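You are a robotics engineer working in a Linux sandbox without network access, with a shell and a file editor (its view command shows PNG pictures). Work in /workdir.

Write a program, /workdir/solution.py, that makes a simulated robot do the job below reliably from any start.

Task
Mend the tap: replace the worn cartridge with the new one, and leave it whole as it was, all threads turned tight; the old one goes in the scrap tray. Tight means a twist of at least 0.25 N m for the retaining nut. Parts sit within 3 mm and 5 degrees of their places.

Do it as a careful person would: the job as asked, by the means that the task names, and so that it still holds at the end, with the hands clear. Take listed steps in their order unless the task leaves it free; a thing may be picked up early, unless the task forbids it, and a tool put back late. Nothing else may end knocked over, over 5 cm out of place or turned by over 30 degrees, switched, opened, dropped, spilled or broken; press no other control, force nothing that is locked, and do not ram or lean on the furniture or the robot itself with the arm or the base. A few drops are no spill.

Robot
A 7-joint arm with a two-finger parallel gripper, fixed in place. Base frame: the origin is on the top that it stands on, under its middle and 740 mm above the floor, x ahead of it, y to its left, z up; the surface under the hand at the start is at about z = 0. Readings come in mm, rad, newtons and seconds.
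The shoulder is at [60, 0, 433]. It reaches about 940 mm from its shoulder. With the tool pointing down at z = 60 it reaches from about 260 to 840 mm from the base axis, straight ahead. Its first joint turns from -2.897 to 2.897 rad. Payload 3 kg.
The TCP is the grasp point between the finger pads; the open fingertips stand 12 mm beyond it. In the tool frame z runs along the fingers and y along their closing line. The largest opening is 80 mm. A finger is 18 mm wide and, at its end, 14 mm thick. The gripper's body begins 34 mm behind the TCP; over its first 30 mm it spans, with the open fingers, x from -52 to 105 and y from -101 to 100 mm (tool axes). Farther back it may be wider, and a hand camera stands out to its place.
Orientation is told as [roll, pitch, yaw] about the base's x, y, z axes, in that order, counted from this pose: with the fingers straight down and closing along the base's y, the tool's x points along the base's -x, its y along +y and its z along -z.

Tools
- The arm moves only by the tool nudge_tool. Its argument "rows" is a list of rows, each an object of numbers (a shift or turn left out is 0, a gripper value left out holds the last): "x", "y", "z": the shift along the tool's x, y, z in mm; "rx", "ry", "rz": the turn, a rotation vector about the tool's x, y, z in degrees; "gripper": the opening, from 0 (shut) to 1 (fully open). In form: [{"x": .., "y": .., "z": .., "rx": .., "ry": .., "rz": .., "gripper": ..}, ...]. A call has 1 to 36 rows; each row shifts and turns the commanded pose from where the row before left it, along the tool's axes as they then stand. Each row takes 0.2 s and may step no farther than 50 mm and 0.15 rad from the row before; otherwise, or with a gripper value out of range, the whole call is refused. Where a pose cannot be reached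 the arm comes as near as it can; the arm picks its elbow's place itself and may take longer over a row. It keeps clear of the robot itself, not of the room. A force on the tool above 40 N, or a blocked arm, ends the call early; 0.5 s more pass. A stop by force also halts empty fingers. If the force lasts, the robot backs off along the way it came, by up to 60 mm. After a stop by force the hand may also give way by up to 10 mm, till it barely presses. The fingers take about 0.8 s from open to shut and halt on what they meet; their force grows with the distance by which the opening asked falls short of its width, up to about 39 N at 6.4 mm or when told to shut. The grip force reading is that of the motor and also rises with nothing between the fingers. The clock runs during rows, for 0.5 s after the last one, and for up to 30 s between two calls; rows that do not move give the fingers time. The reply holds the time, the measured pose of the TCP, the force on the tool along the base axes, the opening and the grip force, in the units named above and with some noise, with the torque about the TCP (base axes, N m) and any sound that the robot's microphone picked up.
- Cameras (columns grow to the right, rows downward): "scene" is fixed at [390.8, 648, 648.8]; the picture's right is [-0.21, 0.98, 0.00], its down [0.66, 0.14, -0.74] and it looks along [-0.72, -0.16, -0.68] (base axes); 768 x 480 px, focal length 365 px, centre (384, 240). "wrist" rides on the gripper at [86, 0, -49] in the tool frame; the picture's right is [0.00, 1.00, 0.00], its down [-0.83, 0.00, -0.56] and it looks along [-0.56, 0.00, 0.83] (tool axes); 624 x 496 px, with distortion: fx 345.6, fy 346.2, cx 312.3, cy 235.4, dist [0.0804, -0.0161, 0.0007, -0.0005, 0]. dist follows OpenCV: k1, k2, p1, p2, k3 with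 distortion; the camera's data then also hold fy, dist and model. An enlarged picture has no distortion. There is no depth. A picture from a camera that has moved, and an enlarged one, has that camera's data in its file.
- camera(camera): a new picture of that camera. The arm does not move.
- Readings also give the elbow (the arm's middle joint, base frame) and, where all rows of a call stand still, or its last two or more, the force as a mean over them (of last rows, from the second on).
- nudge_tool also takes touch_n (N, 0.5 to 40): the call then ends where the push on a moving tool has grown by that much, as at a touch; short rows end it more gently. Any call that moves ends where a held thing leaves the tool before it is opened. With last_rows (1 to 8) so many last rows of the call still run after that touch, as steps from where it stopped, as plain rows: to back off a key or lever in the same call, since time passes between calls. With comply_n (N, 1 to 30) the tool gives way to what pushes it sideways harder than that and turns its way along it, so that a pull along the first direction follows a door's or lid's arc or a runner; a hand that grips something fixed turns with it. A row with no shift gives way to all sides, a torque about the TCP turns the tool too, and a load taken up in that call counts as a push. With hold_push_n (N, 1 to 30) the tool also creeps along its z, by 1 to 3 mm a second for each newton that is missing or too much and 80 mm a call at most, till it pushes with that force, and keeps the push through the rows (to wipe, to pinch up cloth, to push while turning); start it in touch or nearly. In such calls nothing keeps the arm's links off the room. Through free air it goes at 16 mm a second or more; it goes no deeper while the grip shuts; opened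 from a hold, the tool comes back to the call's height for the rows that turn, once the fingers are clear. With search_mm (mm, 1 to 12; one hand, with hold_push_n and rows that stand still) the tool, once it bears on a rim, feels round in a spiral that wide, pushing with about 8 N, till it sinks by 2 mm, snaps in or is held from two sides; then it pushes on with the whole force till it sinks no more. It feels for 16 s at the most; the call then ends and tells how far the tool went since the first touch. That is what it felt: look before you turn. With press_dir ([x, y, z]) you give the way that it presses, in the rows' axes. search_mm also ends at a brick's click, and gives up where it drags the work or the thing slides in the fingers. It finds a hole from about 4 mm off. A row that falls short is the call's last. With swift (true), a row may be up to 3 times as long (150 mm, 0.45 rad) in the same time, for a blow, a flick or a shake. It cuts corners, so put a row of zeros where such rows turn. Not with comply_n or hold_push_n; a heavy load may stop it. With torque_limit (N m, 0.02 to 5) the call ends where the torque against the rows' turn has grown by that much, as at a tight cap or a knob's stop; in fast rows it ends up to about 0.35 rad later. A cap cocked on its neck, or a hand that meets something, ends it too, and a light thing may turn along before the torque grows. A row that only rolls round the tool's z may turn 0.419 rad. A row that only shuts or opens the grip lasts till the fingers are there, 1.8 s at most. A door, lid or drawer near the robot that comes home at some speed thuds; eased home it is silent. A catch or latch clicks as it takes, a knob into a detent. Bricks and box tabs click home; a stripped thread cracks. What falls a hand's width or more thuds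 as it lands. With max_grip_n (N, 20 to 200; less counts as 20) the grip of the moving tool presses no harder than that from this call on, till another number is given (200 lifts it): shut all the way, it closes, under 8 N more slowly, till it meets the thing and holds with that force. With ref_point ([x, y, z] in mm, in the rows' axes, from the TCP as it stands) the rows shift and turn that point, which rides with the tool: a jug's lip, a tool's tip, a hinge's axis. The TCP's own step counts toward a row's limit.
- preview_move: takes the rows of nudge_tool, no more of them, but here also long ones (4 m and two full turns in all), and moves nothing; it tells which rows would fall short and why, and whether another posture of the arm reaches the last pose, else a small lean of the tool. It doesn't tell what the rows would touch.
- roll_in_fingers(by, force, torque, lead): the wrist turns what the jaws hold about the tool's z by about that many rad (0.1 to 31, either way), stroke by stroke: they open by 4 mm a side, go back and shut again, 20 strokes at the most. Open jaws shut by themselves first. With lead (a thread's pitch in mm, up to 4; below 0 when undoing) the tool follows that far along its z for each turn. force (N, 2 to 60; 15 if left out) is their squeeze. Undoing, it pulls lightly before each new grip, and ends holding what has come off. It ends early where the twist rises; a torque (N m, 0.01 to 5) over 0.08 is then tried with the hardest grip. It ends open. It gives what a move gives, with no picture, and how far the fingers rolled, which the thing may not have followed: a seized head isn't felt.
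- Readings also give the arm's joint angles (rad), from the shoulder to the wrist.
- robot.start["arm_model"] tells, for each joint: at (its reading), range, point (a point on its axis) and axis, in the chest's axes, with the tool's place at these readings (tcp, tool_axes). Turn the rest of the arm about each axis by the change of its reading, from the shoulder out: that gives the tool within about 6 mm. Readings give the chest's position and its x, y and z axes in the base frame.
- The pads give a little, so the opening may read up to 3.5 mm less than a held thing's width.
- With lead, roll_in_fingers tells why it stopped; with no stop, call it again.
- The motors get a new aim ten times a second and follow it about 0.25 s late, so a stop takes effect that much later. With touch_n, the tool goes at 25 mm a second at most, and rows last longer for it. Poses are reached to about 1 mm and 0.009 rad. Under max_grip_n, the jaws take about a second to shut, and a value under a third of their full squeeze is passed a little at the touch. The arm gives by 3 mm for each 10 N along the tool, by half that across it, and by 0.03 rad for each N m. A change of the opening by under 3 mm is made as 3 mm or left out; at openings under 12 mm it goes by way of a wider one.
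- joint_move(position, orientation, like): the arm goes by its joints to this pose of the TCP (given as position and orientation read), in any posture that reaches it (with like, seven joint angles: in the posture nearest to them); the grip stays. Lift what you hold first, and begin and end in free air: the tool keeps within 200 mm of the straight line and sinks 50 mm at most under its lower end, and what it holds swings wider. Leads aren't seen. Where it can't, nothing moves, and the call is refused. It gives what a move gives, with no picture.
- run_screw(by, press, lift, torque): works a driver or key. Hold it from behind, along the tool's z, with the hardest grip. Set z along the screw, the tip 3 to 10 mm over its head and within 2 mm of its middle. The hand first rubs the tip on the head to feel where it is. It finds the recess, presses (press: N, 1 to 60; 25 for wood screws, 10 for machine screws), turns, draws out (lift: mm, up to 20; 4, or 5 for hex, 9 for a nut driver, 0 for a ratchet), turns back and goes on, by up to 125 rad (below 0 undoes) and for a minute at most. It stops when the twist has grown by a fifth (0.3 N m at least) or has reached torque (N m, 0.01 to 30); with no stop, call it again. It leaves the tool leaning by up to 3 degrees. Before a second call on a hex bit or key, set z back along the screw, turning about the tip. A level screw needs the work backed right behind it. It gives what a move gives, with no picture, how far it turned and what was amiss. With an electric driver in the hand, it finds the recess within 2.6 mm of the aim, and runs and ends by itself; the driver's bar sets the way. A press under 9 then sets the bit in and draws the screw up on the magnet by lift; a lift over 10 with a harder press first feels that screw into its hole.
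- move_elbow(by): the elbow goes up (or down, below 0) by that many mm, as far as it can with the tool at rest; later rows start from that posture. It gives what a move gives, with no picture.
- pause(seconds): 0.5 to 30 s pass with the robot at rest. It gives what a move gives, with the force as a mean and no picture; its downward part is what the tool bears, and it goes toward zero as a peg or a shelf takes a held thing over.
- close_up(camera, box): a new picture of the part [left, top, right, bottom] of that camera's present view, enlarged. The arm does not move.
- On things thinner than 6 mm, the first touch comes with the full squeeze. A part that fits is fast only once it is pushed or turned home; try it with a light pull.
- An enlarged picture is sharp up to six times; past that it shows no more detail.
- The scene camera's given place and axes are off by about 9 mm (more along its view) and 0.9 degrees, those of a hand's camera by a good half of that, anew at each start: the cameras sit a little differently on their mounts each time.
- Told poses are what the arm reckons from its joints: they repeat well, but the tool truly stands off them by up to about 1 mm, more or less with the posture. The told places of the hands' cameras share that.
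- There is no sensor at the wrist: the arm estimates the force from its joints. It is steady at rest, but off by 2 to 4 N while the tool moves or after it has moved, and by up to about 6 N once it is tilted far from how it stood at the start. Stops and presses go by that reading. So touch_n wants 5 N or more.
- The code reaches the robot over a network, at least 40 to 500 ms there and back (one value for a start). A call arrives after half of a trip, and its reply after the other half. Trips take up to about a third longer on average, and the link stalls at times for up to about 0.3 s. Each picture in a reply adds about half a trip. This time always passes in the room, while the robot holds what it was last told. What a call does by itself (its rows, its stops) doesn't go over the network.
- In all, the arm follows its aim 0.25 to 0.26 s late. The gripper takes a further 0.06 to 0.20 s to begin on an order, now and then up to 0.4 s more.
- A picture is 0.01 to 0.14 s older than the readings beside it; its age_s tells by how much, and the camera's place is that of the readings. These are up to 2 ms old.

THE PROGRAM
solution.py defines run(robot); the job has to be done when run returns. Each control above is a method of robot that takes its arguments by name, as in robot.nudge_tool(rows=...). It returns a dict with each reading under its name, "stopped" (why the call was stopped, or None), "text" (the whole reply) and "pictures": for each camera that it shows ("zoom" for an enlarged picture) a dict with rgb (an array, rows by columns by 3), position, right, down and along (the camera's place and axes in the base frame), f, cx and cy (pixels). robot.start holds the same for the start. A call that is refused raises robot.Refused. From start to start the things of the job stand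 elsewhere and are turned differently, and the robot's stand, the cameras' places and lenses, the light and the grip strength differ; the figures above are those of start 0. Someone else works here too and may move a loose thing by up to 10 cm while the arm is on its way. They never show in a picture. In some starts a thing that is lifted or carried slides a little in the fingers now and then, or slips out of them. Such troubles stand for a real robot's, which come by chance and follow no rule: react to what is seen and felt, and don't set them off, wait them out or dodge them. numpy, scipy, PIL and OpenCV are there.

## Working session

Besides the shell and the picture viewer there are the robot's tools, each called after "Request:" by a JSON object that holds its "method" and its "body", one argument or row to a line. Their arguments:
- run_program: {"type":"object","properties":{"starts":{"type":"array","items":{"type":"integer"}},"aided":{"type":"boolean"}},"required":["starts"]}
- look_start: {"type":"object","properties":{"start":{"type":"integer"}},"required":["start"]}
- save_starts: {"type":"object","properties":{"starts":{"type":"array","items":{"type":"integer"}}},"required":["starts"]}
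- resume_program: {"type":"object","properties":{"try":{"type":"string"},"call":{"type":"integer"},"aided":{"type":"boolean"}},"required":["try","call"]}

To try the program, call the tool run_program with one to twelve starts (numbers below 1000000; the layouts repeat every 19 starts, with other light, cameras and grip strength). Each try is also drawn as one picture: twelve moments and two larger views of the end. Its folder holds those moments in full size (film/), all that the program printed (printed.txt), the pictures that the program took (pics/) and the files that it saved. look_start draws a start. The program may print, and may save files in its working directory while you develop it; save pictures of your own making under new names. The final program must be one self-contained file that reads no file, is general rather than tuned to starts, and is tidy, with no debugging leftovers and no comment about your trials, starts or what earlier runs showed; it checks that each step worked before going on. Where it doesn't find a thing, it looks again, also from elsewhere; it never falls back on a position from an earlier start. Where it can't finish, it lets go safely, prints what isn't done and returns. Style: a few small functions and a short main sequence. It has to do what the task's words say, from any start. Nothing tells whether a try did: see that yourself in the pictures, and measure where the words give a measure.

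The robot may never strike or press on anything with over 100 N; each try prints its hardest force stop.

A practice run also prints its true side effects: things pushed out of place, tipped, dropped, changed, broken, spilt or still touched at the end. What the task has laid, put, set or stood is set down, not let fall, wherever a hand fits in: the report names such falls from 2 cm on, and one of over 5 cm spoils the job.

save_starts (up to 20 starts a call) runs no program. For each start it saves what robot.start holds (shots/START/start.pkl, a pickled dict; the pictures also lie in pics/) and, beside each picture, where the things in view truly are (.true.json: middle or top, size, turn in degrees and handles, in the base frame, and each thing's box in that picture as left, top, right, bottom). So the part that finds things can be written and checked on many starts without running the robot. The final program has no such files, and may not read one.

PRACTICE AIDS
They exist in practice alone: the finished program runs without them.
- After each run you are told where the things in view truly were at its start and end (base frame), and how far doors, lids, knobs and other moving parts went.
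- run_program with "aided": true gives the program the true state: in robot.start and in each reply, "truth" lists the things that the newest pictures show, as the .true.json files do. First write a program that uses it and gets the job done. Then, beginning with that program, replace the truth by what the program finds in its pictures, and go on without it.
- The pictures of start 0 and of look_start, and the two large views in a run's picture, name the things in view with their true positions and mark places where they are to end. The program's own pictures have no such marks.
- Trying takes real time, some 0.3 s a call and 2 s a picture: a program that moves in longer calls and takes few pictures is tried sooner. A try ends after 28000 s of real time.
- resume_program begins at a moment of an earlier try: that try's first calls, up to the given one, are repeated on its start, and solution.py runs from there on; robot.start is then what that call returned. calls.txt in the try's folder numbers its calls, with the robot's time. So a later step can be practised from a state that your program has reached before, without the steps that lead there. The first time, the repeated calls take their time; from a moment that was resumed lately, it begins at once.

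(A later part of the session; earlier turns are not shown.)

```bash
cd /workdir && cat src/e_job.py src/debug.py
```

```text
# ---------------------------------------------------------------- locating parts

FITS = 1.8      # least agreement of a part that is really there


def close_look(hand, part, matrix):
    return hand.look(carry(matrix, [0, 0, part.height / 2]), 45)


def scan(view, part, pose, half):
    """Scores and frames of the likeliest places of a part within half mm of a pose, turned as it is."""
    grid = level_grid([0, 0, 0], half, 2)
    frames = frame(pose + np.pad(grid, ((0, 0), (0, 0), (0, 3))).reshape(-1, 6))
    score = agreement(view, view.edges(1.2 * view.scale(pose[:3])), part, frames).mean(1).reshape(grid.shape[:2])
    return [(score[row, column], frames[row * len(grid) + column]) for row, column in peaks(score, 9, .4)[:3]]


def sight_standing(hand, part, pose):
    """The pose of a part that stands within 120 mm of pose, or None."""
    view = hand.look(raised(pose, part.height / 2)[:3], 125)
    if part is LEVER:
        dots = find_dots(view, raised(pose, LEVER.dots[0][2])[:3], 120)
        guesses = [] if dots is None else [frame(posed([*dots.mean(0)[:2], pose[2]], bearing(dots[1] - dots[0]) - 90))]
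    else:
        guesses = [matrix for _, matrix in scan(view, replace(part, boxes=()), pose, 120)]
    for guess in sorted(guesses, key=lambda matrix: np.linalg.norm(matrix[:2, 3] - pose[:2]) > 10):
        matrix, score = fit(close_look(hand, part, guess), replace(part, boxes=()), guess, guess,
                            [5, 5, 0, 5 * (part is LEVER), 0, 0])
        if score > FITS + .5:
            return pose_of(matrix, 0)
    return None


def sight_lying(hand, part, pose):
    """The pose of a cartridge that lies on its side with its body at pose, or None."""
    middle, barrel = raised(pose, part.radius)[:3], replace(part, boxes=())
    view = hand.look(middle, 75)
    guesses = [guess for way in range(0, 360, 12)
               for guess in scan(view, barrel, posed(middle - [*20 * heading(way), 0], way, 90), 14)]
    for _, guess in sorted(guesses, key=lambda guess: -guess[0])[:3]:
        matrix, score = fit(view, barrel, guess, frame(posed(carry(guess, [0, 0, 25]), bearing(guess[:2, 2]))),
                            [4, 4, 2, 12, 0, 6])
        if score > FITS + .5:
            return pose_of(matrix, 0)
    return None


def watch(hand, place, turn):
    """Go to where the camera has a place in the middle of its view."""
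    yaw = polar(place)[1] + turn
    pose = polar(posed([*place[:2] - 40 * heading(yaw), HIGH], yaw))
    hand.travel(cartesian(np.r_[np.clip(pose[0], 320, 740), pose[1:]]))


def locate(bench, part):
    """Find a loose part, looking from several sides of where it was."""
    hand = bench.hand
    for turn in (0, 90, 180, -90, 45, 135):
        watch(hand, bench.places[part], turn)
        bench.follow_cartridge(hand.look())
        last = posed([*bench.places[part][:2], bench.ground(bench.places[part])], bench.places[part][3])
        pose = sight_standing(hand, part, last)
        if pose is None and part is NEW:
            pose = sight_lying(hand, part, last)
        if pose is not None:
            bench.places[part] = pose
            return pose
    raise Trouble(f"the {part.name} was not found")


def find_rib(hand, pose):
    """The pose of the standing new cartridge, turned the way that its stem and its rib show from two sides."""
    frames, votes = frame([posed(pose[:3], yaw) for yaw in range(0, 360, 3)]), 0
    for turn in (0, 140):
        watch(hand, pose, turn)
        view = close_look(hand, NEW, frames[0])
        edges = view.edges(max(1, .35 * view.scale(pose[:3])))
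        frames[:, :3, 3] = fit(view, replace(NEW, boxes=()), frames[0], frames[0], [2, 2, 0, 0, 0, 0])[0][:3, 3]
        votes += np.array([(agreement(view, edges, NEW, matrix[None]) - 1).sum() for matrix in frames])
    return pose_of(frames[np.argmax(votes)], 0)


def height_on_tap(bench, part):
    """How far a part stands above its seat on the tap; infinite if it is not there."""
    bench.hand.travel(posed([*bench.tap[:2], HIGH], polar(bench.tap)[1] + 45))
    home = frame(raised(bench.tap, part.seat))
    matrix, score = fit(close_look(bench.hand, part, home), part, home, home, [.4, .4, 4, 3 * part.keyed, 0, 0])
    return matrix[2, 3] - part.seat if score > FITS - .4 else np.inf


# ---------------------------------------------------------------- taking and putting down

def hover(hand, part, grip):
    """Open the fingers and bring them over a grip, just clear of the part."""
    hand.fingers(part.width + 18)
    hand.travel(grip)
    hand.reach(within_range(raised(grip, part.height - part.grip + 25)))


def grasp(hand, part, matrix, grip):
    """Come down round a part with this frame and shut the fingers; gives the part's frame in the hand."""
    grip = within_range(grip)
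    if hand.line(raised(grip, 3), touch_n=10) or hand.line(grip, touch_n=10):
        raise Trouble(f"the hand met something by the {part.name}")
    hand.shut(part)
    held = np.linalg.inv(hand.frame) @ matrix
    held[1, 3] = 0
    return held


def measure(hand, part, held):
    """The frame of a held part in the hand, as the camera shows it now."""
    view = close_look(hand, part, hand.frame @ held)
    matrix, score = fit(view, part, hand.frame @ held, hand.frame, [3, .5, 7, 6 * part.keyed, .5, 5])
    if score < FITS:
        raise Trouble(f"the {part.name} sits askew in the fingers")
    return np.linalg.inv(hand.frame) @ matrix


def lean_for(held):
    """The lean of the hand that stands a held part upright, or as nearly as the table lets it."""
    return min(np.degrees(np.arctan2(-held[0, 2], held[2, 2])), 60)


def bringing(held, foot, yaw):
    """The hand's pose with this yaw that brings the foot of a held part to a place."""
    pose = posed([0, 0, 0], yaw, lean_for(held))
    return within_range(np.r_[foot - (frame(pose) @ held)[:3, 3], pose[3:]])


def let_go(hand, part):
    hand.fingers(part.width + 16)
    hand.clear()


def lower(hand, goal):
    """Feel down for the ground that a held part is to meet at goal; gives how much higher it was."""
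    hand.reach(raised(goal, 80))
    if not (hand.line(raised(goal, 9), touch_n=8) or hand.line(raised(goal, -8), 1.2, touch_n=5)):
        raise Trouble("there is no ground under the hand")
    return hand.pose[2] - goal[2]


def set_down(bench, part, held, spot, yaw):
    hand = bench.hand
    hand.travel(bringing(held, spot, yaw))
    bench.follow_cartridge(hand.look())
    held = measure(hand, part, held)
    blocked = bench.clearance(part, spot[None], np.array([yaw]), lean_for(held))[0] < -5
    if blocked or lower(hand, bringing(held, spot, yaw)) > 2.5 + 4 * (lean_for(held) > 50):
        bench.shun(spot)
        raise Trouble(f"something is in the way of the {part.name}")
    bench.places[part] = posed(spot, bearing((hand.frame @ held)[:2, 0]))
    let_go(hand, part)


def park(bench, part, held):
    set_down(bench, part, held, *bench.free_spot(part, lean_for(held)))


def lift(bench, part, pose, centre, yaw, lean=0):
    """Grip a loose part at the height centre on its axis, if it is still at pose, and lift it."""
    hand, matrix = bench.hand, frame(pose)
    hover(hand, part, posed(carry(matrix, [0, 0, centre]), yaw, lean))
    shape = replace(part, boxes=()) if lean else part
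    matrix, score = fit(close_look(hand, part, matrix), shape, matrix, frame(posed(pose[:3])), [3, 3, 0, 4 * part.keyed, 0, 0])
    if score < FITS + .4:
        raise Trouble(f"the {part.name} has been moved")
    held = grasp(hand, part, matrix, posed(carry(matrix, [0, 0, centre]), yaw, lean))
    del bench.places[part]
    hand.clear()
    return measure(hand, shape, held)


def pick_up(bench, part):
    """Find a loose part and lift it so that it can go on the tap; gives its frame in the hand."""
    pose = locate(bench, part)
    if np.hypot(*pose[4:]) > 30:
        park(bench, part, lift(bench, part, pose, 31, bearing(-frame(pose)[:2, 2]), -18))
        return pick_up(bench, part)
    if polar(pose)[0] > 745:
        park(bench, part, lift(bench, part, pose, part.grip, polar(pose)[1] + 180, 25))
        return pick_up(bench, part)
    if part is NEW:
        pose = find_rib(bench.hand, pose)

    def liking(yaws):
        rib_unseen = abs(wrap(yaws + 180 - pose[3])) * (part is NEW)
        return -.08 * rib_unseen - 100 * (wrist_strain(bench.tap, yaws + bench.tap[3] - pose[3]) > 1)

    return lift(bench, part, pose, part.grip, pose[3] if part is LEVER else bench.best_yaw(part, pose, liking))


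# ---------------------------------------------------------------- working on the tap

def new_bite(hand, pose):
    """Let go of the nut, turn the empty hand back to pose and grip it again."""
    hand.fingers(NUT.width + 12)
    hand.roll(pose[3] - hand.aim[3])
    hand.line(pose)
    hand.shut(NUT)


def unscrew(hand):
    """Turn the nut off by half turns, until a light pull lifts it."""
    start = hand.aim.copy()
    for stroke in range(1, 16):
        if hand.roll(180):
            raise Trouble("the nut does not turn")
        if stroke >= 8:
            top = hand.aim.copy()
            if not hand.rise(8, 1, touch_n=8):
                return
            hand.line(top)
        new_bite(hand, raised(start, min(stroke, 8) * .75))
    raise Trouble("the nut does not come off")


def screw_on(hand):
    """Turn the nut down by half turns, until it stands against the twist twice running."""
    start, turned = hand.aim.copy(), 0
    for _ in range(16):
        before, slack = hand.pose[3], hand.twist
        stopped = hand.roll(-180, 22 if turned < 1100 else 4, torque_limit=.4)
        stroke, twist = before - hand.pose[3], hand.twist - slack
        turned += stroke
        print("stroke", stroke, twist, turned)
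        if stopped and stroke < 30 and twist > .3:
            return
        new_bite(hand, raised(start, .5 - min(turned / 240, 6)))
    raise Trouble("the nut does not get tight")


def take_off(bench, part):
    """Take a part off the tap; gives its frame in the hand."""
    hand, home = bench.hand, raised(bench.tap, part.seat)
    yaw = bench.tap[3] if part is LEVER else polar(bench.tap)[1] + (-45 if part is NUT else 45)
    grip = posed(raised(home, part.grip)[:3], yaw)
    hover(hand, part, grip)
    close_look(hand, part, frame(home))
    held = grasp(hand, part, frame(home), grip)
    if part is NUT:
        unscrew(hand)
    elif hand.rise(14, 2.5):
        raise Trouble(f"the {part.name} does not come off")
    hand.clear()
    return held


def insert(bench, part, held):
    """Lower a held part into its fit on the tap; where it meets the rim, try a little to the side."""
    hand, rest = bench.hand, part.seat + part.proud

    def pose_at(place, turn=0):
        yaw = polar(bench.tap)[1] + 135 if part is NUT else bench.tap[3] - bearing(held[:2, 0])
        return bringing(held, bench.tap[:3] + place, yaw + turn * part.keyed)

    hand.travel(pose_at([0, 0, 185]))
    held = measure(hand, part, held)
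    hand.reach(pose_at([0, 0, 175]))
    for x, y, turn in ((0, 0, 0), (0, 0, 0), (1, 0, 2), (-1, 0, -2), (0, 1, -2), (0, -1, 2), (0, 0, 4), (0, 0, -4)):
        hand.line(pose_at([x, y, part.entry + 12], turn), touch_n=8)
        held = measure(hand, part, held)
        hand.line(pose_at([x, y, part.entry + 7], turn), 2.5, touch_n=8)
        hand.line(pose_at([x, y, part.entry + 3], turn), 2, touch_n=8)
        hand.line(pose_at([x, y, rest - 5], turn), 1.3, touch_n=5)
        short = (hand.frame @ held)[2, 3] - rest
        print(part.name, (x, y, turn), short, (hand.frame @ held)[:2, 3] - bench.tap[:2])
        if short < 2.5:
            return
        hand.rise(part.entry + 12 - rest - short, 5)
    raise Trouble(f"the {part.name} does not go in")


def press_home(hand, part):
    """Press the dome or the lever down with the fingertips till it clicks."""
    top = part.seat + part.height + 12
    hand.fingers(part.width + 16)
    hand.rise(top + 14 - hand.aim[2])
    hand.fingers(30 if part is DOME else 0)
    hand.rise(-8)
    if not hand.rise(-20, 1, touch_n=27):
        raise Trouble(f"the fingertips missed the {part.name}")
    print(part.name, hand.heard, hand.pose[2] - top)
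    hand.clear()


# ---------------------------------------------------------------- the job

def scrap(bench, part, held):
    """Stand a part in the middle of the scrap tray."""
    for turn in (0, 90, 180, -90, 45, 135):
        last = bench.tray
        bench.hand.travel(posed([*last, 300], polar(last)[1] + turn) if polar(last)[0] < 740 else
                          cartesian(posed([740, polar(last)[1], 280], polar(last)[1] + turn)))
        found = bench.patches([bench.hand.look()], "red")
        if found:
            bench.tray = found[0]
            if np.linalg.norm(bench.tray - last) < 12:
                spot = np.r_[bench.tray, TRAY_FLOOR]
                return set_down(bench, part, held, spot, bench.best_yaw(part, spot))
    raise Trouble("the scrap tray was not found")


def refit(bench, part, held):
    """Put a held part back on the tap, make it fast and see that it is home."""
    hand = bench.hand
    hand.heard = ""
    insert(bench, part, held)
    if part is NUT:
        screw_on(hand)
    if part in (DOME, LEVER):
        press_home(hand, part)
    else:
        let_go(hand, part)
    height = height_on_tap(bench, part)
    print("HEIGHT", part.name, height)
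    if abs(height) > (2 if "snap" in hand.heard or part not in (DOME, LEVER) else .7):
        raise Trouble(f"the {part.name} is not home")


def recover(bench, part):
    """Empty the hand after a trouble, and note where the part has got to."""
    hand = bench.hand
    if hand.load:
        hand.fingers(0)
        if hand.gap > 3 and not hand.rise(20, 5, touch_n=12):
            spot, yaw = bench.free_spot(part, 0)
            hand.travel(posed(spot, yaw))
            lower(hand, within_range(posed(spot + [0, 0, 14], yaw)))
        bench.places[part] = posed([*hand.pose[:2], 0], hand.pose[3])
    let_go(hand, part)
    if part in bench.places and np.linalg.norm(bench.places[part][:2] - bench.tap[:2]) < 30:
        if height_on_tap(bench, part) < 10:
            del bench.places[part]


def do(bench, step, part):
    """Take a part from wherever it is and do a step with it, starting afresh after a trouble."""
    for tries_left in range(5, -1, -1):
        try:
            return step(bench, part, (pick_up if part in bench.places else take_off)(bench, part))
        except Trouble as trouble:
            print("TROUBLE", trouble)
            recover(bench, part)
            if not tries_left:
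                raise


def run(robot):
    steps = [(park, LEVER), (park, DOME), (park, RING), (park, NUT), (scrap, WORN),
             (refit, NEW), (refit, NUT), (refit, RING), (refit, DOME), (refit, LEVER)]
    try:
        bench = Bench(Hand(robot))
        while steps:
            do(bench, *steps[0])
            del steps[0]
    except Trouble as trouble:
        print(f"Stopped, as {trouble}. Not done:", ", ".join(f"{step.__name__} the {part.name}" for step, part in steps))


# ================================================================ development wrapper (not in the final file)
import pickle, time, traceback, builtins, inspect, os
np.set_printoptions(precision=2, suppress=True, linewidth=200)
_log = open("log.txt", "w")
_state = dict(n=0, t=0, depth=0, truth={})
def _L(*a):
    builtins.print("%6.1f" % _state["t"], " " * _state["depth"], *a, file=_log, flush=True)
    if a and isinstance(a[0], str) and a[0].startswith(("TROUBLE", "Stopped")): builtins.print(int(_state["t"]), *a)
print = _L
def _short(v):
    if isinstance(v, Part): return v.name
    if isinstance(v, View): return "pic%d" % v.picture.get("n", -1)
    if isinstance(v, np.ndarray): return ("M" + str(pose_of(v, 0)) if v.shape == (4, 4) else str(v)) if v.size <= 16 else "arr"
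    if isinstance(v, (tuple, list)): return "(" + ", ".join(_short(x) for x in v[:6]) + ")"
    if isinstance(v, float): return "%.2f" % v
    return str(v) if isinstance(v, (int, str, bool, type(None), np.bool_)) else "_"
class _Proxy:
    def __init__(s, robot): s.r, s.start, s.Refused = robot, robot.start, robot.Refused
    def __getattr__(s, name):
        def call(**kw):
            r = getattr(s.r, name)(**kw); _state["n"] += 1; _state["t"] = r.get("time_s", _state["t"])
            if "position" in r: _state["last"] = r
            if name == "close_up":
                P = r["pictures"]["zoom"]; P["n"] = _state["n"]; last = _state.get("last", s.start)
                rec = dict(P, rgb=cv2.imencode(".jpg", P["rgb"], [cv2.IMWRITE_JPEG_QUALITY, 97, cv2.IMWRITE_JPEG_SAMPLING_FACTOR, cv2.IMWRITE_JPEG_SAMPLING_FACTOR_444])[1], tcp=last["position"], ori=last["orientation"], gap=last["finger_gap"], truth=r.get("truth"),
                           mount=_state["hand"].mount, aim=_state["hand"].aim, stack=[f.function for f in inspect.stack()[1:6]], part=_state.get("part"))
                pickle.dump(rec, open("p%d.pkl" % _state["n"], "wb"))
                tr = [t for t in r.get("truth") or [] if "centre" in t and "leaflet" not in t["name"] and _state["truth"].get(t["name"]) != t]
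                _state["truth"].update({t["name"]: t for t in tr})
                _L("#%d pic" % _state["n"], *["| %s %s y%d t%d z%s" % (t["name"].split()[-1], t["centre"], t["yaw"], t["tilt"], t["foot_top_z"][0]) for t in tr])
            else:
                o = {k: v for k, v in kw.items() if k != "rows"}
                extra = {k[:25]: str(v)[:90] for k, v in r.items() if k not in ('mean force', 'text', 'time_s', 'position', 'orientation', 'ft_force', 'torque', 'finger_gap', 'gripper_force', 'joint angles', 'elbow', 'chest position', 'chest axes', 'pictures', 'truth', 'stopped', 'arm_model', "joints allow a turn about the tool's z of") and not k.startswith("stop")}
                j = r["joint angles"]; M = np.eye(4); M[:3, :3] = Rotation.from_euler("xyz", r["orientation"]).as_matrix(); M[:3, 3] = r["position"]
                _L("#%d %s%d" % (_state["n"], name[:6], len(kw.get("rows", []))), o or "", pose_of(M, np.degrees(j[0] + j[2] - j[6])).round(1), "F", r["ft_force"], "Tz", r["torque"][2], "gap", r["finger_gap"], "q3 %.1f" % j[2], (r["stopped"] or "")[:110], extra or "")
            return r
        return call
def _trace(owner, name):
    f = getattr(owner, name) if owner else globals()[name]
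    def g(*a, **k):
        for x in a:
            if isinstance(x, Part): _state["part"] = x.name
        quiet = name in ("fit", "find_dots", "free_spot", "best_yaw", "patches")
        head = name + "(" + ", ".join(x for x in map(_short, a[:3] if name == "fit" else a) if x != "_") + ")"
        if not quiet: _L(">", head)
        _state["depth"] += 1
        try: r = f(*a, **k)
        finally: _state["depth"] -= 1
        if quiet or r is not None: _L("<", head if quiet else name, "=", _short(r))
        return r
    setattr(owner, name, g) if owner else globals().__setitem__(name, g)
for _n, _f in list(globals().items()):
    if inspect.isfunction(_f) and not _n.startswith("_") and _n != "print" and (_n in ("fit", "find_dots") or (_f.__code__.co_varnames[:1] in (("hand",), ("bench",)) and _n not in ("close_look", "look_round", "park", "refit", "scrap"))): _trace(None, _n)
for _n in ("free_spot", "best_yaw", "patches"): _trace(Bench, _n)
_init = Hand.__init__
def _init2(s, robot): _state["hand"] = s; _init(s, robot)
Hand.__init__ = _init2
_run = run
def run(robot):
    try: _run(_Proxy(robot)); builtins.print("returned")
    except Exception as e:
        _L(traceback.format_exc()); builtins.print("FAILED", repr(e), _state.get("part"))
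```

Request:
{"method": "run_program", "body": {
  "starts": [19,21],
  "aided": true
}}

```text
start 19: the program ran to its end; ended at 1513 s after 767 calls; force stops 0; side effects: none; picture: runs/024_start19/film.png
truly, at the start (base frame, mm): new cartridge middle [-4.0, 545.0, 37.0], turned 126.0 degrees; cover dome middle [114.0, 360.0, 126.0], turned 90.0 degrees; mixer lever middle [144.0, 360.0, 167.0], turned 90.0 degrees; scrap tray top [80.0, 736.0, 4.0], turned -31.0 degrees
truly, at the end (base frame, mm): new cartridge middle [115.0, 360.0, 129.0], turned 91.0 degrees; limiter ring middle [296.0, 255.0, 5.0], turned 86.0 degrees; retaining nut middle [114.0, 360.0, 123.0], turned -88.0 degrees; cover dome middle [250.0, 659.0, 22.0], turned 52.0 degrees; mixer lever middle [196.0, 568.0, 15.0], turned -121.0 degrees; worn cartridge middle [83.0, 739.0, 41.0], turned 99.0 degrees; scrap tray top [80.0, 736.0, 4.0], turned -31.0 degrees; tap leaflet middle [-213.0, 575.0, 133.0], turned 105.0 degrees; scrap tray middle [80.0, 736.0, 14.0], turned -31.0 degrees
480 TROUBLE a move was refused: the rows must be a list of 1 to 36 entries
674 TROUBLE a move was refused: the rows must be a list of 1 to 36 entries
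877 TROUBLE a move was refused: the rows must be a list of 1 to 36 entries
1082 TROUBLE a move was refused: the rows must be a list of 1 to 36 entries
1291 TROUBLE a move was refused: the rows must be a list of 1 to 36 entries
1495 TROUBLE a move was refused: the rows must be a list of 1 to 36 entries
1512 Stopped, as a move was refused: the rows must be a list of 1 to 36 entries. Not done: refit the retaining nut, refit the limiter ring, refit the dome, refit the lever
returned

start 21: the program ran to its end; ended at 285 s after 165 calls; force stops 0; side effects: none; picture: runs/024_start21/film.png
truly, at the start (base frame, mm): new cartridge middle [668.0, -182.0, 37.0], turned -41.0 degrees; cover dome middle [360.0, -264.0, 126.0], turned 0.0 degrees; mixer lever middle [360.0, -294.0, 167.0], turned 0.0 degrees; scrap tray top [529.0, -261.0, 4.0], turned -114.0 degrees
truly, at the end (base frame, mm): new cartridge middle [668.0, -182.0, 37.0], turned -41.0 degrees; limiter ring middle [360.0, -264.0, 140.0], turned 0.0 degrees; cover dome middle [360.0, -264.0, 126.0], turned 0.0 degrees; mixer lever middle [182.0, -434.0, 12.0], turned -109.0 degrees; worn cartridge middle [360.0, -265.0, 129.0], turned 0.0 degrees; scrap tray top [529.0, -261.0, 4.0], turned -114.0 degrees
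82 TROUBLE a part slipped out of the fingers
120 TROUBLE the lever was not found
161 TROUBLE the lever was not found
201 TROUBLE the lever was not found
241 TROUBLE the lever was not found
282 TROUBLE the lever was not found
285 Stopped, as the lever was not found. Not done: park the lever, park the dome, park the limiter ring, park the retaining nut, scrap the worn cartridge, refit the new cartridge, refit the retaining nut, refit the limiter ring, refit the dome, refit the lever
returned
```

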